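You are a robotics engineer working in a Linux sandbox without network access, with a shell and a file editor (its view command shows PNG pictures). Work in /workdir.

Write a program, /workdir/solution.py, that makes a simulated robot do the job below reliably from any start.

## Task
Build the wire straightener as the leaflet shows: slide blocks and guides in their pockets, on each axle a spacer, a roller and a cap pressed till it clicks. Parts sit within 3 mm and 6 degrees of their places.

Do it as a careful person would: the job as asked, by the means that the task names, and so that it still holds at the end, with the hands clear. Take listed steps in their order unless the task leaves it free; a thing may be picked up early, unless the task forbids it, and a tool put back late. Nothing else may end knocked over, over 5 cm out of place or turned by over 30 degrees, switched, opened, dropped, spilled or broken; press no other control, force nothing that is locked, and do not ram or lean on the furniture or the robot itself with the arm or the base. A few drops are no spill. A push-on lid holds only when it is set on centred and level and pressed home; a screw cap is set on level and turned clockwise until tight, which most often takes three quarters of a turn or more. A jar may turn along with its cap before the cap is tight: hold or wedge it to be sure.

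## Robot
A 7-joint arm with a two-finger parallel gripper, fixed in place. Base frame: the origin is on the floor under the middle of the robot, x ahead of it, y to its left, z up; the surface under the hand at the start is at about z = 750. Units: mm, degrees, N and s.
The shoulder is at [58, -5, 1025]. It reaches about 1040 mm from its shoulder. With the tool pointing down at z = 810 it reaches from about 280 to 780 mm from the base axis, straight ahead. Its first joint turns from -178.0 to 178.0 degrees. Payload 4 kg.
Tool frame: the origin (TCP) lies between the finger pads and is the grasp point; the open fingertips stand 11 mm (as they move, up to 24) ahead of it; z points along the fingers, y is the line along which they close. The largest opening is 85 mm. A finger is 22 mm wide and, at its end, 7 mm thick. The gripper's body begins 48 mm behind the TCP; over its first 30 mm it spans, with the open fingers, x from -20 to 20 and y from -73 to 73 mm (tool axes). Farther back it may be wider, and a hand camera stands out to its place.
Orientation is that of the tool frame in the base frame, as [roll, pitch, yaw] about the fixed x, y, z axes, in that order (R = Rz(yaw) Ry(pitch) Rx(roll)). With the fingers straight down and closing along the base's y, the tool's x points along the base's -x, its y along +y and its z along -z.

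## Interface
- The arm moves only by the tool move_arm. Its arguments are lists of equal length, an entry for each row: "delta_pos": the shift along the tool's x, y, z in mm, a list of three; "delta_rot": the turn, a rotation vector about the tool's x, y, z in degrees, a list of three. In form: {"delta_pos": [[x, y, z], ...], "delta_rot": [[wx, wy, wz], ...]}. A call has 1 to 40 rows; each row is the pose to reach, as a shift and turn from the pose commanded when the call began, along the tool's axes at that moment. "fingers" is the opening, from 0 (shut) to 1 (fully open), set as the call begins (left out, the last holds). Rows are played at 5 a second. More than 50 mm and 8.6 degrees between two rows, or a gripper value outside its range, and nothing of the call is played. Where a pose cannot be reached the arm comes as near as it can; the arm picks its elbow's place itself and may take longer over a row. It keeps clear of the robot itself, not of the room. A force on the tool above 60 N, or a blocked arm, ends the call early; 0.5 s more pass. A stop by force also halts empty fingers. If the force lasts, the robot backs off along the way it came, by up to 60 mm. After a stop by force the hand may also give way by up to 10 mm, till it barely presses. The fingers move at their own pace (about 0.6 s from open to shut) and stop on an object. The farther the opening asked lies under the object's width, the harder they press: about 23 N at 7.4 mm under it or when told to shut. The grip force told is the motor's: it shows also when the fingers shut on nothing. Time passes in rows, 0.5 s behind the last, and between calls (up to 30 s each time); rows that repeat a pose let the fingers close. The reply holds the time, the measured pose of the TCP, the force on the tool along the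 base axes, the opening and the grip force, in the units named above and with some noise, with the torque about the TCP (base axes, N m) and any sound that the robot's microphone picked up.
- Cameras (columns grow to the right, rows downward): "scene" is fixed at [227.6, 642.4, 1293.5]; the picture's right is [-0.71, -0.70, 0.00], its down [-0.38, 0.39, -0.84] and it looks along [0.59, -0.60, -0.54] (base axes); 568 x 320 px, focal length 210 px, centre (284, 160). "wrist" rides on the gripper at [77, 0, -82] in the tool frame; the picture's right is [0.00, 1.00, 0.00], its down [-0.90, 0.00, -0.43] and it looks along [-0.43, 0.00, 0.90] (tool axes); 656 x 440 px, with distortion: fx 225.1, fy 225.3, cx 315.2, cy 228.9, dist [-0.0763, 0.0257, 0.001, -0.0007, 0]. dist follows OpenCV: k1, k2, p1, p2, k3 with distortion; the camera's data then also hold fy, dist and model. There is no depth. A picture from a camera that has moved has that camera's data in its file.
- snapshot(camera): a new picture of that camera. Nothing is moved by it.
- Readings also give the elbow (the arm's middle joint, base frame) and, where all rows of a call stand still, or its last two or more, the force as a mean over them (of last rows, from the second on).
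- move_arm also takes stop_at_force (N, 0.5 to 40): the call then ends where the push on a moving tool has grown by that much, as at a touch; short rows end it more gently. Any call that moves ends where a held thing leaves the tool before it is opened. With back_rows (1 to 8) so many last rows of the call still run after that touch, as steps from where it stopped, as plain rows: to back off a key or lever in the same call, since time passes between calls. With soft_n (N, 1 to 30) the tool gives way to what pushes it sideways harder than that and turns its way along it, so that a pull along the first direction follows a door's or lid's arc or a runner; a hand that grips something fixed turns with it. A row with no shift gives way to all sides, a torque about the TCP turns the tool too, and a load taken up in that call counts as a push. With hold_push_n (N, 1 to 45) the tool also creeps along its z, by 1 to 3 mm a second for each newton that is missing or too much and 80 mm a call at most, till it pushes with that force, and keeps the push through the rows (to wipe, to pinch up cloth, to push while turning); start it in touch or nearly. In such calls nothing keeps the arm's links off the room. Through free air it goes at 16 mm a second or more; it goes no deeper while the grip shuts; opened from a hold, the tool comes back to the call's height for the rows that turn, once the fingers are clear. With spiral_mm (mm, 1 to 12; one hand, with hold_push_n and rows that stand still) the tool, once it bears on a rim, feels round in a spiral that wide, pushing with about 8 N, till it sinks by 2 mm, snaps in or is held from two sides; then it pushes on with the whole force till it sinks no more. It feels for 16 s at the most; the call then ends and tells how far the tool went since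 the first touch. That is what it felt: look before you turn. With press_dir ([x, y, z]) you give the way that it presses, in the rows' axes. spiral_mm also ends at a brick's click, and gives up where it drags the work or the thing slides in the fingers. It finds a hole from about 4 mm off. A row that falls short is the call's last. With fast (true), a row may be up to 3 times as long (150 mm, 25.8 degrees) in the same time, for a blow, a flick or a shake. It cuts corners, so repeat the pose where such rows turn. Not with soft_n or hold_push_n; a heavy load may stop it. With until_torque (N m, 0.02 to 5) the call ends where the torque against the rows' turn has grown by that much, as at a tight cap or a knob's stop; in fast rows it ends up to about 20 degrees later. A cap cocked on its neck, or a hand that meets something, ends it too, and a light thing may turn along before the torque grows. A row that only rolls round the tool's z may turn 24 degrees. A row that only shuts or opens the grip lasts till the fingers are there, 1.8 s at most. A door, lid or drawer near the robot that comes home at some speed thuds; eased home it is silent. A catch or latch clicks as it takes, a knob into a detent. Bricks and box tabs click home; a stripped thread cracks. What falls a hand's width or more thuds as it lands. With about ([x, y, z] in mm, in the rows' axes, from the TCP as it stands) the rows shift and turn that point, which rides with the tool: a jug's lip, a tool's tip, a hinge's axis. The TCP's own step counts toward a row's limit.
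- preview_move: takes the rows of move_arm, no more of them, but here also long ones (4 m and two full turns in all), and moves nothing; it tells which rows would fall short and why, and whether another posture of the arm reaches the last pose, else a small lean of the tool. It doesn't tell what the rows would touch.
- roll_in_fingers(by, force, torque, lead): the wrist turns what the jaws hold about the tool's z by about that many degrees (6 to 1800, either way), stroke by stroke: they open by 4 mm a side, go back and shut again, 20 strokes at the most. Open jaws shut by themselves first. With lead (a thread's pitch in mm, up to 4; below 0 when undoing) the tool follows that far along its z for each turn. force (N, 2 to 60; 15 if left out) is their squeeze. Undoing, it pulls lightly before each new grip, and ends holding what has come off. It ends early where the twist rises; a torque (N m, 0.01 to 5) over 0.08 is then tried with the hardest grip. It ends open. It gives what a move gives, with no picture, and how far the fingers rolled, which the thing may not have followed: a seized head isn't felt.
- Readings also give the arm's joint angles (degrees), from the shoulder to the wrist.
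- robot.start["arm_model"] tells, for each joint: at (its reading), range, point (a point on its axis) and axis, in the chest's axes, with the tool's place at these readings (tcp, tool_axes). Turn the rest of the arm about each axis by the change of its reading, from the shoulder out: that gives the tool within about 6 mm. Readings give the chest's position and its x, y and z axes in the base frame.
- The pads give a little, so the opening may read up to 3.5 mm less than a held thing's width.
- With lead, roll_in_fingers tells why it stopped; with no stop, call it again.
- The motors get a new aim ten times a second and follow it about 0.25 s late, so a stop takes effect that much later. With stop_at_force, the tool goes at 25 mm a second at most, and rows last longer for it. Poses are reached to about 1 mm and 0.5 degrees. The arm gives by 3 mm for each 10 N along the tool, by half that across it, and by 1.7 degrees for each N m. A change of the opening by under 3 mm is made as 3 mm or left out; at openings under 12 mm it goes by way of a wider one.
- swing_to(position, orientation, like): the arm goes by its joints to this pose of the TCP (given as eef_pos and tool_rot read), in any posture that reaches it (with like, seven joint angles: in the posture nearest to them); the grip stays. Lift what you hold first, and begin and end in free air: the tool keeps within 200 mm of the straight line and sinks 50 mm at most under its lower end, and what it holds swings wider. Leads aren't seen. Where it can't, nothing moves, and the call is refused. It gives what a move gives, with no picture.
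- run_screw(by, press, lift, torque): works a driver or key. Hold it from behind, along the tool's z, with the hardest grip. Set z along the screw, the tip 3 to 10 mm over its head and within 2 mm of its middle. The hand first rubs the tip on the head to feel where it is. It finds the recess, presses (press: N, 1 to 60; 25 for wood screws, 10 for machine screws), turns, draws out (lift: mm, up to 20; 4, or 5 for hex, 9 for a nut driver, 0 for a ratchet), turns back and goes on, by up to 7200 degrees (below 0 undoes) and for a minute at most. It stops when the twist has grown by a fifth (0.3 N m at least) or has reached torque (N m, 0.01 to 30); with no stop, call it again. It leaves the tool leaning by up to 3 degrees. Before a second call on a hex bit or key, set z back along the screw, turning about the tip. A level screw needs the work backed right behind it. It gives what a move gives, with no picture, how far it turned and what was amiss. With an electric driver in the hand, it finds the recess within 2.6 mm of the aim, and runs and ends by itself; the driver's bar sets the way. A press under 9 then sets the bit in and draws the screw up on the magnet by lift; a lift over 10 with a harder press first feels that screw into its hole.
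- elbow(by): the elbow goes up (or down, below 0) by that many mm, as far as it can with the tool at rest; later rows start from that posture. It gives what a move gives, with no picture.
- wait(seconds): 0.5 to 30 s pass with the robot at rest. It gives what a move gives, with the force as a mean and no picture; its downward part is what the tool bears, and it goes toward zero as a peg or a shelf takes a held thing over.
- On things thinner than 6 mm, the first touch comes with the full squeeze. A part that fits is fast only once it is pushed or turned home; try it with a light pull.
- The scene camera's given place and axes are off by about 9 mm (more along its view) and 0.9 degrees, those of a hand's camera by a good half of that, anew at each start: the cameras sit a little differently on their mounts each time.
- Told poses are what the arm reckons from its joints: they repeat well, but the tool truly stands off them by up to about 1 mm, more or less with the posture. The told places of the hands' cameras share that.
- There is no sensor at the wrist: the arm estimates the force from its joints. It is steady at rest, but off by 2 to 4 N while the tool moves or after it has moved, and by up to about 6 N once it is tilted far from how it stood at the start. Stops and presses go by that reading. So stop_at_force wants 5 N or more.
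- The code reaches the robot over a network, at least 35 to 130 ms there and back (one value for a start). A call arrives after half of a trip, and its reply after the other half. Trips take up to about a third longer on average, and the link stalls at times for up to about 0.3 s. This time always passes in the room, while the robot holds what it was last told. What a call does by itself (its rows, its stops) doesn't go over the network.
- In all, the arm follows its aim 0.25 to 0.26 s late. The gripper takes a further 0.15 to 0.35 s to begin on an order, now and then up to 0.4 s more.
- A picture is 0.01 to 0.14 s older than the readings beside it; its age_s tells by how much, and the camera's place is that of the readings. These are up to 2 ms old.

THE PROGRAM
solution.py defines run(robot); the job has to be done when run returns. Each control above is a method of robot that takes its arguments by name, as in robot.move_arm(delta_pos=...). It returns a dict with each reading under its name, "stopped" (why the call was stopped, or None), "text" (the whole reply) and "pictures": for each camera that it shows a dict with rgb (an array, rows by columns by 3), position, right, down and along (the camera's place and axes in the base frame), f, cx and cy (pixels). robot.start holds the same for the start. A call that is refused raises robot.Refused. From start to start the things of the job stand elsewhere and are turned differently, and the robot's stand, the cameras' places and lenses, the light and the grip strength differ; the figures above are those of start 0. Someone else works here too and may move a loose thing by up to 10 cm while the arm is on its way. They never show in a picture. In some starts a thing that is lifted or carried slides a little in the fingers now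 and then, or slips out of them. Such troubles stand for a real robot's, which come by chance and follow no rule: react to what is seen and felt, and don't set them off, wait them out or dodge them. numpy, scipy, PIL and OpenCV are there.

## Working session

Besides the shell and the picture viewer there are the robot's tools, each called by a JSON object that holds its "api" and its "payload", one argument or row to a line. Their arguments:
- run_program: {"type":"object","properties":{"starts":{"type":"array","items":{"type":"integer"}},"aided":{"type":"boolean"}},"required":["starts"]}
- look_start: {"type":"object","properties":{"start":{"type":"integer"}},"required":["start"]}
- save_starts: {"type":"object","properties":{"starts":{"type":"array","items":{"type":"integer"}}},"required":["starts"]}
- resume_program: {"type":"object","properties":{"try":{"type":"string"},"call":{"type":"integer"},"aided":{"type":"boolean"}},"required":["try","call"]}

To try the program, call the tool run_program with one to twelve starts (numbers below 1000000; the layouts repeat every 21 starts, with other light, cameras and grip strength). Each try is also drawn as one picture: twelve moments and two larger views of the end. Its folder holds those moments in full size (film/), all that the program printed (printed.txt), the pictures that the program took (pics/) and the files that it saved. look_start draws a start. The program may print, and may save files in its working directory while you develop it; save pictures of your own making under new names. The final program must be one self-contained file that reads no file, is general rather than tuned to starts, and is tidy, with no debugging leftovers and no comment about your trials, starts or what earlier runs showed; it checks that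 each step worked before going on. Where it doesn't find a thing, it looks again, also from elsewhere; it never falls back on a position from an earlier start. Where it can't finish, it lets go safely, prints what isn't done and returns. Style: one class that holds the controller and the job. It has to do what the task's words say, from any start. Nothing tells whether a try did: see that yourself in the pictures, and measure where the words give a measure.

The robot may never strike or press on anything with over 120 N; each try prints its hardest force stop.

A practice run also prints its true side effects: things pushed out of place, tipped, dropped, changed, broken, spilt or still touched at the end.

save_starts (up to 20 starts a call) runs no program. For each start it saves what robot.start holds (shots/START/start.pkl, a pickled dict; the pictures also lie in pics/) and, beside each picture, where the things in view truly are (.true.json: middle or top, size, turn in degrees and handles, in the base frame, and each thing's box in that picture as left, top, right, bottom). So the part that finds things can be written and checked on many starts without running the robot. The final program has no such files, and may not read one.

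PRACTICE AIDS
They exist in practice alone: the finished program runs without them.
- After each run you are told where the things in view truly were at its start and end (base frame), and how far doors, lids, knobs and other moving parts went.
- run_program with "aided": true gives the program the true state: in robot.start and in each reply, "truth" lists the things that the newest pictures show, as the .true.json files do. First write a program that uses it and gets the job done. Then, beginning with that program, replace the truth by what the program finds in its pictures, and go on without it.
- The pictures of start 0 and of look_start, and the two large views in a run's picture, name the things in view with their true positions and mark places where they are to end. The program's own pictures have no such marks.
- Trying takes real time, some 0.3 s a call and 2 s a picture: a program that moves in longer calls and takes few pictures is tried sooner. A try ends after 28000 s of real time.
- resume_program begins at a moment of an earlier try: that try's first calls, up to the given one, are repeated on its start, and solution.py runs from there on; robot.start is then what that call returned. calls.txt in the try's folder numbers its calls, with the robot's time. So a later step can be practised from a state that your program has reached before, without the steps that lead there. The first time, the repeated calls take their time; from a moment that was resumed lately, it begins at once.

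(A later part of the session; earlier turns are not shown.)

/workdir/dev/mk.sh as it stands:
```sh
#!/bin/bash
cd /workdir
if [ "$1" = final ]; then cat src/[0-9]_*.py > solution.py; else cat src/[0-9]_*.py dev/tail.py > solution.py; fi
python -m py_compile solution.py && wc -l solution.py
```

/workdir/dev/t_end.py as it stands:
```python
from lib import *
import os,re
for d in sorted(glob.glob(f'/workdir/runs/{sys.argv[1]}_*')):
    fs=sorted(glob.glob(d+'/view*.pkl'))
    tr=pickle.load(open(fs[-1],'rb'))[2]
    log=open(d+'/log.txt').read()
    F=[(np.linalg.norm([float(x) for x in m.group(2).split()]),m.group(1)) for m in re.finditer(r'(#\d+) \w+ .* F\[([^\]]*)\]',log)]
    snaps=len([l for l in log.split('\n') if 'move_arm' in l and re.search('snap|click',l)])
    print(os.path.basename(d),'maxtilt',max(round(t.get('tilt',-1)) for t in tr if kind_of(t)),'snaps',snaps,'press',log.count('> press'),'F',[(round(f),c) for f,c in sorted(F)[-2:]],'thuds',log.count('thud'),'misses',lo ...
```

{"api": "run_program", "payload": {
  "starts": [2165,185,2178,2133],
  "aided": true
}}

```text
start 2165: the program ran to its end; ended at 936 s after 532 calls; force stops 0; side effects: none; picture: runs/031_start2165/film.png
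truly, at the start (base frame, mm): blue slide block middle [553.0, 351.0, 786.0], turned 95.0 degrees; blue slide block middle [547.0, 114.0, 786.0], turned 171.0 degrees; yellow wire guide middle [592.0, -162.0, 761.0], turned 88.0 degrees; yellow wire guide middle [651.0, 272.0, 784.0], turned 125.0 degrees; brass spacer middle [710.0, 13.0, 767.0], turned 176.0 degrees; grooved steel roller middle [550.0, 420.0, 768.0], turned 124.0 degrees; brass spacer middle [461.0, 13.0, 767.0], turned 96.0 degrees; grooved steel roller middle [762.0, 372.0, 768.0], turned -113.0 degrees; brass spacer middle [463.0, 188.0, 767.0], turned 93.0 degrees; grooved steel roller middle [548.0, 491.0, 768.0], turned 104.0 degrees; brass spacer middle [809.0, -204.0, 755.0], turned 79.0 degrees; grooved steel roller middle [472.0, 233.0, 768.0], turned -110.0 degrees; brass spacer middle [501.0, -96.0, 767.0], turned 15.0 degrees; grooved steel roller middle [492.0, 377.0, 768.0], turned 86.0 degrees; red axle cap middle [623.0, -237.0, 756.0], turned -74.0 degrees; red axle cap middle [784.0, -84.0, 768.0], turned -118.0 degrees
truly, at the end (base frame, mm): blue slide block middle [721.0, 147.0, 800.0], turned 90.0 degrees; blue slide block middle [721.0, 213.0, 800.0], turned 90.0 degrees; yellow wire guide middle [736.0, 68.0, 798.0], turned 90.0 degrees; yellow wire guide middle [735.0, 292.0, 798.0], turned 90.0 degrees; grooved steel roller middle [750.0, 114.0, 810.0], turned 79.0 degrees; grooved steel roller middle [721.0, 147.0, 810.0], turned -64.0 degrees; grooved steel roller middle [721.0, 213.0, 810.0], turned 122.0 degrees; grooved steel roller middle [750.0, 246.0, 810.0], turned -171.0 degrees; grooved steel roller middle [750.0, 180.0, 810.0], turned 41.0 degrees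; red axle cap middle [750.0, 114.0, 823.0], turned -23.0 degrees; red axle cap middle [721.0, 213.0, 823.0], turned -51.0 degrees; red axle cap middle [750.0, 180.0, 823.0], turned -7.0 degrees; red axle cap middle [721.0, 147.0, 823.0], turned -95.0 degrees; red axle cap middle [750.0, 246.0, 823.0], turned -174.0 degrees; straightener bed middle [735.0, 180.0, 793.0], turned -90.0 degrees; straightener kit board middle [635.0, 180.0, 759.0], turned -90.0 degrees
setback: a swing was cut short: the held thing left the tool; the commanded pose is now the measured one
the straightener is built
sim 936s calls 532 pics 109 real 872s

start 185: the program ran to its end; ended at 934 s after 531 calls; force stops 0; side effects: none; picture: runs/031_start185/film.png
truly, at the start (base frame, mm): blue slide block middle [711.0, 582.0, 779.0], turned 21.0 degrees; blue slide block middle [574.0, 443.0, 786.0], turned 56.0 degrees; yellow wire guide middle [589.0, 155.0, 784.0], turned -36.0 degrees; yellow wire guide middle [630.0, -119.0, 772.0], turned -70.0 degrees; brass spacer middle [617.0, -39.0, 767.0], turned 103.0 degrees; grooved steel roller middle [499.0, 484.0, 768.0], turned 47.0 degrees; brass spacer middle [769.0, 24.0, 767.0], turned -17.0 degrees; grooved steel roller middle [511.0, 545.0, 768.0], turned -99.0 degrees; brass spacer middle [673.0, -95.0, 767.0], turned -21.0 degrees; grooved steel roller middle [475.0, 408.0, 768.0], turned 134.0 degrees; brass spacer middle [512.0, 119.0, 767.0], turned -141.0 degrees; grooved steel roller middle [543.0, 306.0, 768.0], turned 47.0 degrees; brass spacer middle [689.0, -55.0, 767.0], turned -136.0 degrees; grooved steel roller middle [764.0, 468.0, 768.0], turned -47.0 degrees; red axle cap middle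 [802.0, 75.0, 768.0], turned -85.0 degrees; red axle cap middle [431.0, 201.0, 758.0], turned -135.0 degrees
truly, at the end (base frame, mm): blue slide block middle [722.0, 198.0, 800.0], turned 90.0 degrees; blue slide block middle [721.0, 264.0, 800.0], turned 90.0 degrees; yellow wire guide middle [736.0, 342.0, 798.0], turned -90.0 degrees; yellow wire guide middle [735.0, 119.0, 798.0], turned -90.0 degrees; grooved steel roller middle [751.0, 164.0, 810.0], turned -5.0 degrees; grooved steel roller middle [721.0, 264.0, 810.0], turned -80.0 degrees; grooved steel roller middle [750.0, 297.0, 810.0], turned 126.0 degrees; grooved steel roller middle [750.0, 231.0, 810.0], turned 43.0 degrees; grooved steel roller middle [721.0, 197.0, 810.0], turned -1.0 degrees; red axle cap middle [721.0, 264.0, 823.0], turned -34.0 degrees; red axle cap middle [722.0, 198.0, 823.0], turned -134.0 degrees; red axle cap middle [750.0, 230.0, 823.0], turned 94.0 degrees; red axle cap middle [750.0, 164.0, 823.0], turned -160.0 degrees; red axle cap middle [750.0, 296.0, 823.0], turned -45.0 degrees; straightener bed middle [736.0, 230.0, 793.0], turned -90.0 degrees; straightener kit board middle [635.0, 230.0, 759.0], turned -90.0 degrees
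setback: a swing was cut short: the held thing left the tool; the commanded pose is now the measured one
setback: the spacer isn't where it was
the straightener is built
sim 934s calls 531 pics 114 real 889s

start 2178: the program ran to its end; ended at 883 s after 518 calls; force stops 0; side effects: none; picture: runs/031_start2178/film.png
truly, at the start (base frame, mm): blue slide block middle [544.0, 264.0, 786.0], turned 47.0 degrees; blue slide block middle [561.0, 169.0, 786.0], turned -79.0 degrees; yellow wire guide middle [629.0, -74.0, 784.0], turned 88.0 degrees; yellow wire guide middle [507.0, -16.0, 784.0], turned 37.0 degrees; brass spacer middle [746.0, -27.0, 767.0], turned 176.0 degrees; grooved steel roller middle [598.0, 349.0, 768.0], turned -40.0 degrees; brass spacer middle [630.0, -278.0, 755.0], turned 160.0 degrees; grooved steel roller middle [794.0, 494.0, 756.0], turned -156.0 degrees; brass spacer middle [465.0, -231.0, 755.0], turned 63.0 degrees; grooved steel roller middle [468.0, 329.0, 768.0], turned 165.0 degrees; brass spacer middle [651.0, -138.0, 767.0], turned 71.0 degrees; grooved steel roller middle [581.0, 447.0, 768.0], turned 110.0 degrees; brass spacer middle [649.0, 56.0, 767.0], turned -176.0 degrees; grooved steel roller middle [487.0, 204.0, 768.0], turned -114.0 degrees; red axle cap middle [595.0, -70.0, 768.0], turned 26.0 degrees; red axle cap middle [646.0, -227.0, 756.0], turned -134.0 degrees
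truly, at the end (base frame, mm): blue slide block middle [721.0, 97.0, 800.0], turned 90.0 degrees; blue slide block middle [720.0, 163.0, 800.0], turned -90.0 degrees; yellow wire guide middle [736.0, 18.0, 798.0], turned 90.0 degrees; yellow wire guide middle [736.0, 242.0, 798.0], turned 90.0 degrees; grooved steel roller middle [750.0, 64.0, 810.0], turned -78.0 degrees; grooved steel roller middle [721.0, 98.0, 810.0], turned -12.0 degrees; grooved steel roller middle [750.0, 196.0, 810.0], turned -175.0 degrees; grooved steel roller middle [720.0, 163.0, 810.0], turned 146.0 degrees; grooved steel roller middle [750.0, 130.0, 810.0], turned -97.0 degrees; red axle cap middle [750.0, 130.0, 823.0], turned 23.0 degrees; red axle cap middle [721.0, 97.0, 823.0], turned -81.0 degrees; red axle cap middle [720.0, 163.0, 823.0], turned -125.0 degrees; red axle cap middle [750.0, 196.0, 823.0], turned -75.0 degrees; red axle cap middle [750.0, 64.0, 823.0], turned 99.0 degrees; straightener bed middle [735.0, 130.0, 793.0], turned -90.0 degrees; straightener kit board middle [635.0, 130.0, 759.0], turned -90.0 degrees
the straightener is built
sim 883s calls 518 pics 103 real 830s

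start 2133: the program ran to its end; ended at 904 s after 529 calls; force stops 0; side effects: none; picture: runs/031_start2133/film.png
truly, at the start (base frame, mm): blue slide block middle [722.0, 478.0, 780.0], turned -129.0 degrees; blue slide block middle [503.0, 419.0, 786.0], turned -3.0 degrees; yellow wire guide middle [728.0, -191.0, 784.0], turned -40.0 degrees; brass spacer middle [638.0, -161.0, 767.0], turned -18.0 degrees; grooved steel roller middle [645.0, 301.0, 768.0], turned 40.0 degrees; grooved steel roller middle [635.0, 424.0, 768.0], turned 38.0 degrees; brass spacer middle [581.0, -24.0, 767.0], turned 17.0 degrees; grooved steel roller middle [517.0, 470.0, 763.0], turned -171.0 degrees; grooved steel roller middle [549.0, 216.0, 768.0], turned 176.0 degrees; brass spacer middle [627.0, -79.0, 767.0], turned 40.0 degrees; grooved steel roller middle [461.0, 315.0, 768.0], turned -129.0 degrees; red axle cap middle [752.0, -278.0, 756.0], turned 5.0 degrees; red axle cap middle [644.0, -239.0, 756.0], turned -80.0 degrees; red axle cap middle [438.0, -102.0, 756.0], turned -157.0 degrees; red axle cap middle [464.0, 84.0, 768.0], turned 104.0 degrees
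truly, at the end (base frame, mm): blue slide block middle [721.0, 97.0, 800.0], turned -90.0 degrees; blue slide block middle [721.0, 164.0, 800.0], turned -90.0 degrees; yellow wire guide middle [736.0, 18.0, 798.0], turned 90.0 degrees; yellow wire guide middle [736.0, 242.0, 798.0], turned -90.0 degrees; grooved steel roller middle [750.0, 64.0, 810.0], turned 22.0 degrees; grooved steel roller middle [722.0, 164.0, 810.0], turned 93.0 degrees; grooved steel roller middle [721.0, 97.0, 810.0], turned 85.0 degrees; grooved steel roller middle [750.0, 131.0, 810.0], turned -171.0 degrees; grooved steel roller middle [750.0, 197.0, 810.0], turned -115.0 degrees; red axle cap middle [721.0, 97.0, 823.0], turned 58.0 degrees; red axle cap middle [721.0, 164.0, 823.0], turned -17.0 degrees; red axle cap middle [750.0, 64.0, 823.0], turned 63.0 degrees; red axle cap middle [750.0, 130.0, 823.0], turned -172.0 degrees; red axle cap middle [750.0, 196.0, 823.0], turned 156.0 degrees; straightener bed middle [735.0, 130.0, 793.0], turned -90.0 degrees; straightener kit board middle [635.0, 130.0, 759.0], turned -90.0 degrees
setback: there is no way there
the straightener is built
sim 904s calls 529 pics 105 real 848s
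```

```bash
cd /workdir; cat src/2_arm.py src/6_plan.py
```

```text
    # ---------------------------------------------------------------- the arm

    def note(self, reply):
        """Takes over the readings of a reply."""
        self.tool = shift(reply["eef_pos"])
        self.tool[:3, :3] = Rotation.from_euler("xyz", reply["tool_rot"], degrees=True).as_matrix()
        self.joints = np.array(reply["joint angles"], float)
        self.opening = reply["grip_width"]
        self.clicked |= any(sound in str(reply.get("heard")) for sound in ("snap", "click"))
        return reply

    def move(self, goal, step=35.0, rest=1, **options):
        """Moves the tool straight to a pose; tells whether it got there without a stop."""
        delta = inv(self.tool) @ goal
        way, twist = delta[:3, 3], Rotation.from_matrix(delta[:3, :3]).as_rotvec(degrees=True)
        rows = min(int(max(norm(way) / step, norm(twist) / 6)) + 1, 40 - rest)
        share = np.minimum(np.arange(1, rows + rest + 1) / rows, 1)[:, None]
        reply = self.robot.move_arm(delta_pos=(share * way).tolist(), delta_rot=(share * twist).tolist(), **options)
        stopped = self.note(reply)["stopped"]
        self.lag = 0.0 if stopped else self.lag + self.tool[2, 3] - goal[2, 3]
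        return not stopped

    def settle(self, goal, **options):
        """Moves to a pose and takes out what the joints' friction leaves over."""
        for slack in (0.6, 0.8, 1.0):
            if not self.move(goal, **options):
                return False
            if norm(self.tool[:2, 3] - goal[:2, 3]) < slack and abs(self.tool[2, 3] - goal[2, 3]) < slack:
                break
        return True

    def fingers(self, opening):
        still = [[0.0, 0.0, 0.0]] * 4
        self.note(self.robot.move_arm(delta_pos=still, delta_rot=still,
                                      fingers=float(np.clip(opening / FULL_OPENING, 0, 1))))

    def postures(self, tools):
        """Joint angles (pose, posture, joint) for tool poses, and each posture's strain (inf if out of range)."""
        wrist = (tools[:, :3, 3] - HAND * tools[:, :3, 2] - self.shoulder)[:, None]
        far, out = norm(wrist, axis=-1, keepdims=True), unit(wrist)
        up = unit(Z - out[..., 2:] * out)
        along = np.minimum((UPPER_ARM ** 2 - FOREARM ** 2 + far ** 2) / (2 * far), UPPER_ARM)
        swivel = np.radians(SWIVELS)[:, None]
        elbow = along * out + np.sqrt(UPPER_ARM ** 2 - along ** 2) * (
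            np.cos(swivel) * up + np.sin(swivel) * np.cross(up, out))

        def aim(vector):
            return np.degrees(np.arctan2(vector[..., 1], vector[..., 0])), angle(vector, Z)

        q1, q2 = aim(elbow)
        link = (turn(Z, q1) @ turn(Y, q2))[..., :3, :3]
        q3, q4 = aim(np.einsum("nkij,nki->nkj", link, wrist - elbow))
        link = link @ (turn(Z, q3) @ turn(Y, q4))[..., :3, :3]
        hand = np.swapaxes(link, -1, -2) @ tools[:, None, :3, :3]
        q5, q6 = aim(hand[..., :, 2])
        q7 = np.degrees(np.arctan2(hand[..., 2, 1], hand[..., 2, 0]))
        joints = np.stack([q1, q2, -q3, q4, -q5, q6, q7], -1)
        room = np.minimum(joints - JOINT_LOW, JOINT_HIGH - joints)
        strain = np.sum(np.maximum(1 - room / 14, 0) ** 2, -1) + 0.5 * (SWIVELS / 45) ** 2 + 0.3 * (q5 / 90) ** 2
        return joints, np.where(room.min(-1) > 0, strain, np.inf)

    def best_postures(self, tools, near, lift=0):
        """For each tool pose, the easiest posture at `lift` above it that can also go down to it, and its cost."""
        joints, strain = self.postures(shift(lift * Z) @ tools)
        if lift:
            low, low_strain = self.postures(tools)
            strain = np.where(abs(low - joints).max(-1) < 45, np.maximum(strain, low_strain), np.inf)
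        cost = strain + abs(joints - near).max(-1) / 200
        rows, best = np.arange(len(tools)), cost.argmin(1)
        return joints[rows, best], cost[rows, best]

    def forward(self, joints):
        """The tool poses at these joint angles."""
        q = joints.T
        return (shift(self.shoulder) @ turn(Z, q[0]) @ turn(Y, q[1]) @ shift([0, -SHOULDER_OFFSET, UPPER_ARM])
                @ turn(Z, -q[2]) @ turn(Y, q[3]) @ shift([0, ELBOW_OFFSET, FOREARM]) @ turn(Z, -q[4])
                @ turn(Y, q[5]) @ turn(Z, 180 - q[6]) @ shift(HAND * Z))

    def clearance(self, tools, solids):
        """How far the hand and its load stay from the solids at each of these tool poses."""
        gaps = self.hand_gaps(tools, self.opening, solids)
        if self.held:
            gaps = np.minimum(gaps, self.gaps(carry(tools @ self.held.grip, self.corners(self.held.kind)), solids))
        return gaps

    def passage(self, start, end, solids):
        """The motion, if any, between two (pose, joints) stations whose way is clear, or no tighter than its ends."""
        turns = abs(end[1] - start[1])
        share = np.linspace(0, 1, 8 + int(turns[:4].max() + turns.max() / 6))[:, None]
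        line = start[0][:3, 3] + share * (end[0][:3, 3] - start[0][:3, 3])
        arc = self.forward(start[1] + share * (end[1] - start[1]))
        arc[:, :3, 3] += (1 - share) * (line[0] - arc[0, :3, 3]) + share * (line[-1] - arc[-1, :3, 3])
        ways = [(self.swing, arc, 0.1)]
        if np.allclose(start[0][:3, :3], end[0][:3, :3]) and turns.max() < 45:
            ways.append((self.glide, shift(line - line[0]) @ start[0], 0.0))
        for motion, tools, stray in ways:
            gaps = self.clearance(tools, solids)
            wanted = np.min([gaps[k] - 1 + stray * norm(tools[:, :3, 3] - line[k], axis=1) for k in (0, -1)], 0)
            if ((gaps > np.minimum(wanted, 12)).all() and norm(tools[:, :3, 3] - line, axis=1).max() < 160
                    and tools[:, 2, 3].min() > line[:, 2].min() - 35):
                return motion
        return None

    def travel(self, goal, joints):
        """Goes to a pose in the given posture, by way of higher and nearer stations where the direct way is barred.

        Tells whether there was a way.
        """
        def raised(pose, near, by):
            inward = unit((self.shoulder - pose[:3, 3]) * [1, 1, 0])
            poses = shift(by * Z + np.outer([0, 0.5, 1, 1.5], by * inward)) @ pose
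            found, costs = self.best_postures(poses, near)
            costs[self.clearance(poses, solids) < 15] = np.inf
            best = np.argmin(costs + ([0, 0.1, 0.2, 0.3] if by < 50 else [0.3, 0.15, 0, 0.1]))
            return [(poses[best], found[best])] if np.isfinite(costs[best]) else []

        def routes():
            start, end = (self.tool, self.joints), (goal, joints)
            yield [start, end]
            halfway = (start[1] + end[1]) / 2
            for by in (20, 45, 80, 130, 180):
                first, last = raised(*start, by), raised(*end, by)
                middle = raised(self.forward(halfway[None])[0], halfway, by)
                for stations in (first, last, middle, first + last, first + middle + last):
                    if stations:
                        yield [start, *stations, end]

        solids = self.obstacles()
        for route in routes():
            motions = list(takewhile(bool, (self.passage(a, b, solids) for a, b in zip(route, route[1:]))))
            if len(motions) == len(route) - 1 and motions[0](*route[1]):
                return all(motion(*station) for motion, station in zip(motions[1:], route[2:]))
        return False

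    def glide(self, pose, _joints):
        """Goes in a straight line to a pose near by."""
        if not self.move(pose, step=12, stop_at_force=12):
            raise RuntimeError("the hand was stopped on its way")
        return True

    def swing(self, pose, joints):
        """Goes by the joints to a pose; tells whether the arm found a way."""
        turned = Rotation.from_matrix(pose[:3, :3]).as_euler("xyz", degrees=True).tolist()
        try:
            reply = self.robot.swing_to(position=pose[:3, 3].tolist(), orientation=turned, like=joints.tolist())
        except self.robot.Refused:
            return False
        self.lag = 0.0
        if self.note(reply)["stopped"]:
            raise RuntimeError(f"a swing was cut short: {reply['stopped']}")
        return True

    @staticmethod
    def facing(yaw, tilt):
        """The tool pointing down, with its tip tilted away from the camera's side, and turned about the vertical."""
        return turn(Z, yaw) @ turn(Y, 180 - np.asarray(tilt))

    # ---------------------------------------------------------------- room for the hand

    @staticmethod
    def hand_solids(opening):
        """The hand in its own axes: pads, finger links, knuckles and body, then wrist, cameras and the box opposite."""
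        half, tip, own = opening / 2, np.interp(opening, *FINGER_REACH), np.eye(4)
        boxes = []
        for x, y, z in (((-11, 11), (0, 7), (-37, 0)), ((-7.5, 7.5), (7, 13), (-26, -6)),
                        ((-9, 9), (7, 17), (-42, -26)), ((-16, 16), (1, 31), (-62, -39))):
            boxes += [span(own, x, side * (half + np.array(y)), tip + np.array(z)) for side in (-1, 1)]
        return boxes + [span(own, (-20, 20), (-73, 73), (-100, -50)), span(own, (-42, 42), (-42, 42), (-330, -78)),
                        span(own, (62, 108), (-24, 24), (-122, -68)), span(own, (35, 82), (-48, 48), (-172, -135)),
                        span(own, (-62, -42), (-20, 20), (-150, -106))]

    def hand_gaps(self, tools, opening, solids, tips_only=False):
        """How far the hand stays from the solids at each of these tool poses."""
        key = round(opening), tips_only
        if key not in self.hand_points:
            points = []
            for box in self.hand_solids(key[0])[:2 if tips_only else None]:
                pitch = 5.5 if box.half.max() < 19 and box.half.min() < 4 else 6 + box.half.max() / 6
                ticks = grid(*(np.linspace(-1, 1, int(2 * half / pitch + 1.9)) for half in box.half))
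                sides = np.sum(abs(ticks) == 1, 1)
                keep = (sides > 1) & (ticks[:, 2] > 0) if tips_only else sides > 0
                points.append(carry(box.pose, ticks[keep] * box.half))
            self.hand_points[key] = np.vstack(points)
        return self.gaps(carry(tools, self.hand_points[key]), solids)

    @staticmethod
    def gaps(clouds, solids, beyond=20.0):
        """The least distance of each point cloud from the solids (below 0 inside), as far as `beyond`."""
        points = np.ascontiguousarray(clouds.reshape(-1, 3).T)
        least = np.full(points.shape[1], float(beyond))
        low, high = points.min(1, initial=np.inf), points.max(1, initial=-np.inf)
        for body in solids:
            middle, extent = body.pose[:3, 3], abs(body.pose[:3, :3]) @ body.half + beyond
            if (low > middle + extent).any() or (high < middle - extent).any():
                continue
            near = np.flatnonzero(points[2] < middle[2] + extent[2])
            for axis in (1, 0):
                near = near[abs(points[axis, near] - middle[axis]) < extent[axis]]
            local = abs(body.pose[:3, :3].T @ (points[:, near] - middle[:, None]))
            if body.cylinder:
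                local[0], local[1] = np.hypot(local[0], local[1]), 0
            over = local - body.half[:, None]
            least[near] = np.minimum(least[near], norm(np.maximum(over, 0), axis=0) + np.minimum(over.max(0), 0))
        return least.reshape(clouds.shape[:-1]).min(-1)

    @staticmethod
    def part_solids(kind, pose):
        spec = KINDS[kind]
        solids = [solid(pose, spec.size, spec.round)]
        if kind == "block":
            across, length = 2 * AXLE_RADIUS, AXLE_TOP - BOSS_TOP
            solids.append(solid(pose @ shift((spec.size[2] + length) / 2 * Z), (across, across, length), True))
        return solids

    def corners(self, kind):
        """Points on the outside of a part, in its own axes."""
        points = self.shapes[kind].vertices
        return np.vstack([points, (AXLE_TOP - KINDS[kind].seat) * Z]) if kind == "block" else points

    def slabs(self):
        """The board and the bed's plate, as far as they have been found."""
        return [solid(pose @ shift(height * Z), size) for pose, height, size in
                ((self.board, 0, BOARD_SIZE), (self.bed, BED_SIZE[2] / 2, BED_SIZE)) if pose is not None]

    def bed_fittings(self):
        """The cleats that hold the bed, and its bosses, axles and pocket rims."""
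        if self.bed is None:
            return []
        solids = []
        for side in (-1, 1):
            solids += [span(self.bed, (46 * side, 55 * side), (-32, 32), (0, 6.5)),
                       span(self.bed, (-22, 22), (131 * side, 140 * side), (0, 6.5))]
        for x, y in FIXED_AXLES:
            solids += [solid(self.bed @ shift([x, y, top / 2]), (across, across, top), True)
                       for across, top in ((20, BOSS_TOP), (2 * AXLE_RADIUS, AXLE_TOP))]
        for kind, pockets in (("block", BLOCK_POCKETS), ("guide", GUIDE_POCKETS)):
            long, wide = np.array(KINDS[kind].size[:2]) / 2 + 4
            for pocket, side in product(pockets, (-1, 1)):
                at = self.bed @ shift([*pocket, 0])
                solids += [span(at, (side * long, side * (long - 3.5)), (-wide, wide), (0, POCKET_RIM)),
                           span(at, (-long, long), (side * wide, side * (wide - 3.5)), (0, POCKET_RIM))]
        return solids

    def fixtures(self):
        table = span(np.eye(4), (0, 1500), (-1500, 1500), (0, self.table))
        return [table] + self.furniture + self.slabs() + self.bed_fittings()

    def fitted_bodies(self, but=None):
        return [body for slot in self.slots if slot.filled and slot is not but and self.bed is not None
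                for body in self.part_solids(slot.kind, self.seat(slot))]

    def part_bodies(self, but=None):
        """The loose and the fitted parts, leaving out one loose part or one slot's part."""
        return self.fitted_bodies(but) + [body for part in self.loose if part is not but
                                          for body in self.part_solids(part.kind, part.pose)]

    def obstacles(self, but=None):
        return self.fixtures() + self.part_bodies(but)

    def seat(self, slot):
        """The pose of a part in this slot."""
        return self.bed @ shift([*slot.at, KINDS[slot.kind].seat])


    # ---------------------------------------------------------------- planning grips

    @staticmethod
    def alike(kind):
        """The turns that leave a part looking the same."""
        turns = turn(Z, np.arange(0, 360, 10 if KINDS[kind].round else 180))
        return np.vstack([turns, turns @ turn(Y, 180)]) if kind in ("spacer", "roller") else turns

    def grips(self, kind, by_axle):
        """The ways to hold a part: for each turn of the tool in the part's axes, its places along the pads."""
        if (kind, by_axle) in self.grip_lists:
            return self.grip_lists[kind, by_axle]
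        spec, found = KINDS[kind], []
        own = self.part_solids(kind, np.eye(4))
        if by_axle:
            sides = [(own[1].pose @ turn(Z, yaw), 2 * own[1].half, 1.0) for yaw in range(0, 180, 15)]
        else:
            sides = [(np.eye(4), spec.size, 0.0)] + [(turn(Z, 90), spec.size, 0.2)] * (not spec.round)
            sides += [(turn(X, 90), spec.size, 0.5)] * (kind != "block")
        for (side, size, penalty), tilt in product(sides, np.arange(-180, 180, 10 if by_axle else 5)):
            long, width, high = size if by_axle else abs(np.array(size) @ side[:3, :3]).round()
            on_line = by_axle or (spec.round and side[2, 2] > 0.5)
            across = [0] if on_line else np.arange(0.5 - long / 2, long / 2)
            face = grid(across, [0], np.arange(0.5 - high / 2, high / 2))
            if spec.round and not on_line:
                face = face[norm(face, axis=1) < long / 2]
            lean = turn(Y, 180 - tilt)
            face = face @ lean[:3, :3]
            places = grid(np.arange(-12, 13, 3), [0], face[:, 2].min() + np.arange(4, 22, 1.25))
            beside = face - places[:, None]
            covered = np.sum((abs(beside[..., 0]) < PAD_HALF_WIDTH - 2.5) & (beside[..., 2] < 0), 1)
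            hold = covered if on_line else np.sqrt(covered) * 0.7
            tools = side @ lean @ shift(places - np.interp(width, *FINGER_REACH) * Z)
            costs = penalty + 10 / np.clip(hold, 1, 13) + (places[:, 0] / 14) ** 2 + 0.004 * places[:, 2]
            good = (hold > 3) & (self.hand_gaps(tools, width + 6, own, True) > 2.4)
            if good.any():
                found.append(SimpleNamespace(tools=tools[good], costs=costs[good], width=width))
        self.grip_lists[kind, by_axle] = found
        return found

    def room(self, tools, width, solids, own):
        """The widest extra opening, and the cost of the tightness, with which the hand can come down to a tool pose."""
        fixed, parts = solids
        way = shift(np.outer([0, 10, 25, LIFT], Z)) @ tools
        for extra, penalty in ((14, 0), (9, 0.3), (5, 0.9)):
            gaps = [min(self.hand_gaps(way, opening, group).min() for opening in (width, width + extra))
                    for group in (fixed, parts)]
            if min(gaps) > 0.9 and self.hand_gaps(way, width + extra, own).min() > 1.9:
                return extra, penalty + max(5 - gaps[1], 0) * 0.25
        return 0, np.inf

    def misgrips_at(self, part):
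        """The tool poses with which picking has already failed where this part is."""
        return [tool for place, tool in self.misgrips if norm(place - part.pose[:3, 3]) < 10]

    def plan(self, part, goals, goal_costs, most_tilt, worth, by_axle=False):
        """The best grip with which a part can be both picked up and put down at one of the goals."""
        poses = part.pose @ self.alike(part.kind), goals
        solids = self.fixtures(), self.part_bodies(part)
        options = []
        for grip in self.grips(part.kind, by_axle):
            middle, ends = grip.tools[grip.costs.argmin()], []
            for tools, limit in zip((poses[0] @ middle, goals @ middle), (62, most_tilt)):
                tilts = angle(tools[:, :3, 2], -Z)
                ends.append(np.where(tilts < limit, (tilts / 45) ** 2, np.inf))
            if max(costs.min() for costs in ends) < np.inf:
                for pose, costs in zip(poses, ends):
                    fit = np.isfinite(costs)
                    costs[fit] += self.best_postures(pose[fit] @ middle, EASY_POSTURE, LIFT)[1]
                for tool in self.misgrips_at(part):
                    ends[0] += ramp(angle((poses[0] @ middle)[:, :3, 0], tool[:3, 0]), 70, 0)
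                ends[1] += goal_costs(goals @ middle)
                options.append((grip.costs.min() + ends[0].min() + ends[1].min(), grip, ends))
        best = None
        for bound, grip, ends in sorted(options, key=lambda option: option[0]):
            if bound >= worth:
                break
            tables, extras = [], [{}, {}]
            for pose, costs in zip(poses, ends):
                fit = np.flatnonzero(costs < worth)
                gaps = self.hand_gaps(pose[fit, None] @ grip.tools, grip.width + 4, solids[0] + solids[1], True)
                tables.append(np.full((len(pose), len(grip.tools)), np.inf))
                tables[-1][fit] = np.where(gaps > 1.1, costs[fit, None] + 0.8 * np.maximum(2 - gaps, 0), np.inf)
            while True:
                totals = grip.costs + tables[0].min(0) + tables[1].min(0)
                place = totals.argmin()
                if totals[place] >= worth:
                    break
                rows = [table[:, place].argmin() for table in tables]
                unchecked = [k for k in (0, 1) if rows[k] not in extras[k]]
                if not unchecked:
                    worth = totals[place]
                    best = SimpleNamespace(start=poses[0][rows[0]], goal=goals[rows[1]], tool=grip.tools[place],
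                                           width=grip.width, extras=[extras[k][rows[k]] for k in (0, 1)])
                    break
                k = unchecked[0]
                pose = poses[k][rows[k]]
                extras[k][rows[k]], cost = self.room(pose @ grip.tools[place], grip.width, solids,
                                                     self.part_solids(part.kind, pose))
                tables[k][rows[k]] += cost
        return best

    def plan_fitting(self, part, slot):
        """A plan to bring a part straight into its slot, best with the camera looking down on it there."""
        def view_costs(tools):
            return angle(tools[:, :3, :3] @ (self.lens - 20 * Z), Z) / 40

        goals = self.seat(slot) @ turn(Z, np.arange(0, 360, 10 if KINDS[part.kind].round else 180))
        return self.plan(part, goals, view_costs, 36, 4.3 + 0.3 * slot.tries)

    def free_spots(self, but=None):
        """Three spots on the board that are clear of everything and easy to reach."""
        points = carry(self.board, grid(np.arange(-135, 20, 15), np.arange(-285, 286, 15), [BOARD_SIZE[2] / 2]))
        free = self.gaps(points[:, None] + 8 * Z, self.part_bodies(but) + self.slabs()[1:] + self.furniture, 90)
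        reach = norm((points - self.shoulder)[:, :2], axis=1)
        costs = abs(reach - 520) / 6 - free + norm(points - self.bed[:3, 3], axis=1) / 20
        spots = []
        for _ in range(3):
            spots.append(points[costs.argmin()])
            costs[norm(points - spots[-1], axis=1) < 70] = np.inf
        return spots

    def free_poses(self, kind, but=None):
        """Poses on the free spots of the board, by ways to rest: standing first, then tilted, then lying."""
        spec = KINDS[kind]
        spins = turn(Z, np.arange(0, 360, 30 if spec.round else 90))
        rests = [np.eye(4)[None]] + [turn(Y, spec.rights * share) @ spins for share in (0.5, 1) if spec.rights]
        rests += [turn(Y, tilt) @ spins for tilt in ((90, 102, 112, 180) if kind == "cap" else (90,))]
        places = shift(self.free_spots(but))[:, None, None] @ turn(Z, np.arange(0, 360, 20))[:, None]
        heights = [-carry(turns, self.corners(kind))[..., 2].min(1) for turns in rests]
        return [(places @ shift(np.outer(up, Z)) @ turns).reshape(-1, 4, 4) for up, turns in zip(heights, rests)]

    def plan_staging(self, part):
        """A plan to put a part on a free spot: standing if it can be, else lying ready to be stood up from there."""
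        for by_axle, goals in product((False, True)[:1 + (part.kind == "block")], self.free_poses(part.kind, part)):
            costs = np.zeros(len(goals))
            if abs(goals[0, 2, 2]) < 0.5:
                lifting = shift(goals[:, :3, 3]) @ self.facing(np.degrees(np.arctan2(*goals[:, 1::-1, 2].T)), -50)
                for tools in (lifting, lifting @ turn(Z, 180)):
                    costs += np.minimum(self.best_postures(tools, EASY_POSTURE, LIFT)[1], 3)
            plan = self.plan(part, goals, lambda tools: costs, 56, 12.0, by_axle)
            if plan:
                return plan
        return None
```

```bash
cd /workdir; cat src/7_job.py; cd dev; python t_end.py 31
```

```text
    # ---------------------------------------------------------------- handling parts

    def arrive(self, tool):
        """Swings to just above a tool pose."""
        joints, costs = self.best_postures(tool[None], (self.joints + EASY_POSTURE) / 2, LIFT)
        if not np.isfinite(costs[0]) or not self.travel(shift(LIFT * Z) @ tool, joints[0]):
            raise RuntimeError("there is no way there")

    def rise(self, by, **options):
        """Moves straight up, and stops pushing on what is below."""
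        return self.move(shift((by + self.lag) * Z) @ self.tool, **options)

    def push(self, by, force, step=1.0):
        """Goes on down by this much, or till the push has grown by the force; tells whether something bore it."""
        return not self.move(shift(-by * Z) @ self.tool, step=step, stop_at_force=force) or self.lag > 2.5

    def check_hold(self):
        if abs(self.opening - self.held.width) > 1.5:
            raise RuntimeError(f"the {self.held.kind} slipped in the fingers, or out of them")

    def pick(self, part, plan):
        """Makes sure from above that the part is still there, grips it and lifts it."""
        self.focus = part.pose[:3, 3]
        self.misgrips.append((self.focus, plan.start @ plan.tool))
        self.fingers(plan.width + plan.extras[0])
        self.arrive(plan.start @ plan.tool)
        pose, misfit = self.fit(part.kind, plan.start, [self.look()], self.obstacles(part), NEARBY)
        if misfit > max(0.5, part.misfit + 0.25) or norm(pose[:3, 3] - plan.start[:3, 3]) > 4:
            if not part.examined or len(self.misgrips_at(part)) < 3:
                raise RuntimeError(f"the {part.kind} isn't where it was")
            pose = plan.start  # close looks keep finding it there, so it is only hard to see from over the grip
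        tool = pose @ plan.tool @ shift(-self.off_centre * Y)
        if self.move(shift(20 * Z) @ tool, step=12, stop_at_force=10):
            self.settle(tool, step=4, stop_at_force=8)
        if self.tool[2, 3] > tool[2, 3] + 2.5:
            raise RuntimeError(f"the fingers met something over the {part.kind}")
        self.fingers(0)
        if not -2.5 < self.opening - plan.width < 1.5:
            self.fingers(plan.width + plan.extras[0])
            raise RuntimeError(f"the grip on the {part.kind} is wrong")
        grip = inv(self.tool) @ pose
        grip[1, 3] = self.off_centre
        self.held = SimpleNamespace(kind=part.kind, grip=grip, width=self.opening)
        self.loose = [other for other in self.loose if other is not part]
        self.rise(LIFT, step=15)
        self.check_hold()
        self.misgrips.pop()

    def let_go(self, extra):
        """Takes the load off the arm, opens the fingers and draws them up and away."""
        if self.lag > 5:
            self.rise(-3)
        self.fingers(self.held.width + extra)
        self.held = None
        self.rise(LIFT, step=12)

    def see_held(self, view):
        """Finds how the part sits in the fingers, also where it has slid; tells whether it could be made out."""
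        start = self.tool @ self.held.grip
        freedom = leeway(self.tool[:3, 2], 0.3, 5), leeway(self.tool[:3, 1], 0.7, 0.3)
        fits = [self.fit(self.held.kind, shift(by * self.tool[:3, 0]) @ start, [view], [], freedom, (3, 2, 2))
                for by in np.arange(-6, 7, 1.5)]
        pose, misfit = min(fits, key=lambda found: found[1] + 0.02 * norm(found[0][:3, 3] - start[:3, 3]))
        if misfit > 0.55:
            return False
        self.held.grip = inv(self.tool) @ pose
        self.off_centre = (self.off_centre + np.clip(self.held.grip[1, 3], -2.5, 2.5)) / 2
        return True

    def set_down(self, goal, extra):
        """Puts the held part down at a free pose."""
        self.arrive(goal @ inv(self.held.grip))
        self.check_hold()
        tool = goal @ inv(self.held.grip)
        if self.move(shift(12 * Z) @ tool, step=12, stop_at_force=10):
            self.move(shift(-3 * Z) @ tool, step=1.5, stop_at_force=6)
        self.check_hold()
        self.loose.append(SimpleNamespace(kind=self.held.kind, pose=goal, misfit=0.0, sure=False, marked=Z,
                                          examined=False))
        self.let_go(extra)

    def put_aside(self):
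        """Sets the held part down as upright as its grip allows."""
        rests = self.free_poses(self.held.kind)
        goals = np.vstack(rests)
        tools = goals @ inv(self.held.grip)
        ranks = np.repeat(np.arange(len(rests)), [len(poses) for poses in rests])
        costs = ranks + (angle(tools[:, :3, 2], -Z) / 35) ** 2 + self.best_postures(tools, self.joints, LIFT)[1]
        best = np.argsort(costs)[:60]
        gaps = self.hand_gaps(tools[best], self.held.width + 10, self.obstacles())
        self.set_down(goals[best[np.argmin(costs[best] + np.maximum(1 - gaps, 0))]], 10)

    def see_bed(self, views):
        """The small shift that takes the bed from its known pose to where these views show it, if they do."""
        hiders = self.bed_fittings() + self.part_bodies()
        if self.held:
            hiders += self.part_solids(self.held.kind, self.tool @ self.held.grip)
        bed, misfit = self.fit("bed", self.bed, views, hiders, NEARBY, (3, 2, 2))
        if misfit < 0.5 and norm(bed[:3, 3] - self.bed[:3, 3]) < 2 + len(views) / 2:
            return bed @ inv(self.bed)
        if len(views) > 1:
            self.oriented = False
            raise RuntimeError("the bed isn't where it was")
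        return np.eye(4)

    def feel_home(self, seat):
        """Lowers the held part and, once it has found its way in, pushes it home; tells whether it is there."""
        def height():
            self.check_hold()
            return (self.tool @ self.held.grip)[2, 3] - seat[2, 3]

        kind, entry = self.held.kind, KINDS[self.held.kind].entry
        if not (self.push(height() - entry + 6, 8, step=1.2) or self.push(height() + 8, 8, step=2.5)):
            raise RuntimeError(f"there is nothing under the {kind}")
        if height() < min(entry - 3.5, 6):
            for force in (14, 20):
                if not (self.clicked if kind == "cap" else height() < 2):
                    self.push(height() + force / 2, force)
            if height() < (4.5 if kind == "cap" else 3):
                return True
        self.rise(max(entry + 7 - height(), 4), step=6)
        return False

    def insert(self, slot, plan):
        """Aims the held part at its slot by a picture of both, feels it down to its seat and sees it sit there."""
        kind, entry = slot.kind, KINDS[slot.kind].entry
        self.arrive(plan.goal @ inv(self.held.grip))
        self.target, self.clicked = slot, False
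        for attempt in range(MOST_MISSES):
            self.check_hold()
            self.move(shift((entry + 7) * Z) @ plan.goal @ inv(self.held.grip), step=10, rest=2, stop_at_force=10)
            self.check_hold()
            view = self.look()
            if not self.see_held(view) and attempt:
                raise RuntimeError(f"the {kind} can't be made out in the fingers")
            seat = shift(AIM_OFFSETS[slot.misses % len(AIM_OFFSETS)]) @ self.see_bed([view]) @ plan.goal
            if not self.settle(shift((entry + 4) * Z) @ seat @ inv(self.held.grip), stop_at_force=8):
                raise RuntimeError(f"the {kind} didn't get over its place")
            if self.feel_home(seat):
                self.let_go(plan.extras[1])
                slot.presses = MOST_PRESSES if self.clicked else 0
                self.note_seated([slot], [self.look()])
                if not slot.filled:
                    raise RuntimeError(f"the {kind} isn't seen in its place")
                return
            slot.misses += 1
        raise RuntimeError(f"the {kind} won't go in")

    def press(self, slot):
        """Presses a cap with the lower edge of the shut fingertips till it clicks."""
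        self.fingers(0)
        top = self.seat(slot)[:3, 3] + KINDS["cap"].size[2] / 2 * Z
        yaws, tilts = grid(np.arange(0, 360, 20), [-30, -20, -12, -4, 4, 12, 20, 30]).T
        edges = np.outer(np.sign(tilts), (PAD_HALF_WIDTH - 1) * X) + np.interp(0, *FINGER_REACH) * Z
        tools = shift(top) @ self.facing(yaws, tilts) @ shift(-edges)
        costs = self.best_postures(tools, self.joints, LIFT)[1] + (tilts / 30) ** 2
        tool = tools[np.argmin(costs + 10 * (self.hand_gaps(tools, 0, self.obstacles(slot)) < 3))]
        self.arrive(tool)
        self.clicked = False
        self.settle(shift(8 * Z) @ tool, step=10, stop_at_force=8)
        slot.presses += 1
        self.push(22 + 8 * slot.presses, 14 + 8 * slot.presses)
        self.rise(LIFT, step=12)
        if self.clicked:
            slot.presses = MOST_PRESSES

    def note_seated(self, slots, views):
        """Notes which of these slots the views show filled."""
        moved = self.see_bed(views)
        for slot in slots:
            seat = moved @ self.seat(slot)
            pose, misfit = self.fit(slot.kind, seat, views, self.fixtures() + self.fitted_bodies(slot), NEARBY)
            slot.filled = (misfit < (0.66 if slot.kind == "roller" else 0.76)
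                           and norm(pose[:3, 3] - seat[:3, 3]) < (3.8 if len(views) > 1 else 5.5))

    def inspect(self):
        """Looks at the bed from several sides: which of the uppermost slots are filled, and what lies loose there."""
        views, middle = [], self.bed[:3, 3] + 40 * Z
        for way in (Z - 0.5 * Y, Z - 0.6 * X, Z + 0.5 * Y):
            views.append(self.look_at(middle + 80 * way[1] * Y, way, 190, views))
        self.bed = self.see_bed(views) @ self.bed
        self.note_seated([slot for slot in self.open_slots() if slot.tries], views)
        self.note_seated([slot for slot in self.slots
                          if slot.filled and not any(over.filled for over in self.stack(slot)[1])], views)
        if self.lacking():
            self.scan(views, middle, (80, 160))

    # ---------------------------------------------------------------- the job

    def stack(self, slot):
        """The slots under this one and those over it."""
        same = [other for other in self.slots if (other.at == slot.at).all()]
        place = [other is slot for other in same].index(True)
        return same[:place], same[place + 1:]

    def open_slots(self):
        """The slots that can be filled now, in the leaflet's order."""
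        return [slot for slot in self.slots if not slot.filled and all(under.filled for under in self.stack(slot)[0])]

    def choose(self, kind):
        """The loose part of a kind that promises the least trouble; where there is doubt, as seen from close by."""
        def troubles(part):
            return sum(norm(part.pose[:2, 3] - place[:2]) < 25 for place in self.troubles)

        def effort(part):
            reach = norm(part.pose[:3, 3] - self.shoulder)
            return troubles(part) + part.misfit + 0.3 * (part.pose[2, 2] < 0.9) + reach / 2000

        if not any(part.kind == kind for part in self.loose):
            self.survey()
        part = min((part for part in self.loose if part.kind == kind), key=effort, default=None)
        if part is None:
            raise RuntimeError(f"no {kind} can be found")
        self.focus = part.pose[:3, 3]
        if troubles(part) or not part.sure or part.misfit > 0.35 or part.pose[2, 2] < 0.99:
            part = self.examine(part)
        if part is None:
            raise RuntimeError(f"the {kind} isn't where it was")
        return part

    def in_way(self, part, slot):
        """Whether a loose part lies in a slot or over it."""
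        seat, size = self.seat(slot)[:3, 3], KINDS[slot.kind].size
        return (norm(part.pose[:2, 3] - seat[:2]) < (size[0] + KINDS[part.kind].size[0]) / 2
                and carry(part.pose, self.corners(part.kind))[:, 2].max() > seat[2] - size[2] / 2)

    def step(self, slot):
        """Fits a part into the slot, or else brings that part, or another that is in the way, to a better place."""
        slot.tries += 1
        part = self.choose(slot.kind)
        hindrances = [other for other in self.loose if other is not part and self.in_way(other, slot)]
        plan = not hindrances and self.plan_fitting(part, slot)
        if plan:
            self.pick(part, plan)
            self.insert(slot, plan)
            return
        near = sorted((norm(other.pose[:3, 3] - part.pose[:3, 3]), k) for k, other in enumerate(self.loose))
        for other in hindrances or [self.loose[k] for distance, k in near if distance < 70]:
            plan = self.plan_staging(other)
            if plan:
                self.pick(other, plan)
                self.set_down(plan.goal, plan.extras[1])
                return
        self.troubles += [other.pose[:3, 3] for other in hindrances]
        raise RuntimeError(f"there is no way to fetch the {slot.kind}")

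    def free_hand(self):
        """Lifts the hand clear and sets down what it holds; gives the place where a part slipped out, if any."""
        place = None
        if self.held:
            self.fingers(0)
            self.held.width = self.opening
            if self.opening < 4:
                place, self.held = self.tool[:3, 3], None
        if self.tool[2, 3] < self.table + CLEAR_HEIGHT:
            self.rise(self.table + CLEAR_HEIGHT - self.tool[2, 3], step=12)
        if self.held:
            self.put_aside()
        return place

    def recover(self):
        """Frees the hand after a setback, and looks again where it happened."""
        if self.focus is not None:
            self.troubles.append(self.focus)
        fetching, slipped = self.held is None, self.free_hand()
        if not self.oriented:
            return
        if self.target or (slipped is not None and norm(slipped[:2] - self.bed[:2, 3]) < 160):
            self.inspect()
        elif fetching and self.focus is not None:
            self.search(self.focus)
        if slipped is not None and self.lacking():
            self.search(slipped)
            if self.lacking():
                self.survey()

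    def advance(self):
        """Does the next thing that is to be done; tells whether there was one."""
        self.focus = self.target = None
        unpressed = [slot for slot in self.slots if slot.kind == "cap" and slot.filled and slot.presses < MOST_PRESSES]
        waiting = [slot for slot in self.open_slots() if slot.tries < MOST_TRIES]
        doubtful = [part for part in self.loose if part.misfit > 0.5 and not part.examined]
        stage = waiting[0].kind if waiting else None
        if not self.oriented:
            self.orient()
        elif unpressed:
            self.press(unpressed[0])
        elif stage != self.stage:
            self.inspect()
            self.stage = stage
        elif not waiting:
            return False
        elif doubtful:
            doubtful[0].examined = True
            self.examine(doubtful[0])
        else:
            self.step(waiting[0])
        return True

    def build(self):
        """Works through the leaflet, recovering from setbacks, and tells what isn't done."""
        for setbacks in range(MOST_SETBACKS):
            try:
                if setbacks:
                    self.recover()
                while self.advance():
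                    pass
                break
            except (RuntimeError, ValueError, self.robot.Refused) as setback:
                print(f"setback: {setback}")
        self.finish()

    def finish(self):
        """Leaves the hand empty and clear of the work."""
        try:
            self.free_hand()
        except RuntimeError:
            if self.held:
                self.push(self.tool[2, 3] - self.table, 6, step=4)
                self.let_go(10)
        missing = [f"the {slot.kind} at {slot.at.tolist()}" for slot in self.slots if not slot.filled]
        print("not done: " + ", ".join(missing) if missing else "the straightener is built")


def run(robot):
    Builder(robot).build()
```

```bash
cd /workdir/dev; cat t_end.py; python t_end.py 031; cd ..; dev/mk.sh final; awk 'length>120' solution.py; grep -n "truth\|open(\|pickle\|import" solution.py; cp solution.py dev/final_v1.py
```

```text
from lib import *
import os,re
for d in sorted(glob.glob(f'/workdir/runs/{sys.argv[1]}_*')):
    fs=sorted(glob.glob(d+'/view*.pkl'))
    tr=pickle.load(open(fs[-1],'rb'))[2]
    log=open(d+'/log.txt').read()
    F=[(np.linalg.norm([float(x) for x in m.group(2).split()]),m.group(1)) for m in re.finditer(r'(#\d+) \w+ .* F\[([^\]]*)\]',log)]
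    snaps=len([l for l in log.split('\n') if 'move_arm' in l and re.search('snap|click',l)])
    print(os.path.basename(d),'maxtilt',max(round(t.get('tilt',-1)) for t in tr if kind_of(t)),'snaps',snaps,'press',log.count('> press'),'F',[(round(f),c) for f,c in sorted(F)[-2:]],'thuds',log.count('thud'),'misses',log.count('feel_home False'))
031_start185 maxtilt 0 snaps 5 press 0 F [(25, '#362'), (25, '#382')] thuds 1 misses 0
031_start2133 maxtilt 0 snaps 5 press 0 F [(12, '#419'), (13, '#461')] thuds 0 misses 1
031_start2165 maxtilt 0 snaps 5 press 0 F [(12, '#407'), (14, '#455')] thuds 0 misses 0
031_start2178 maxtilt 0 snaps 5 press 0 F [(13, '#322'), (13, '#343')] thuds 0 misses 1
1498 solution.py
7:from itertools import product, takewhile
8:from types import SimpleNamespace
10:import cv2
11:import numpy as np
12:from scipy.optimize import least_squares
13:from scipy.spatial import ConvexHull
14:from scipy.spatial.transform import Rotation
```

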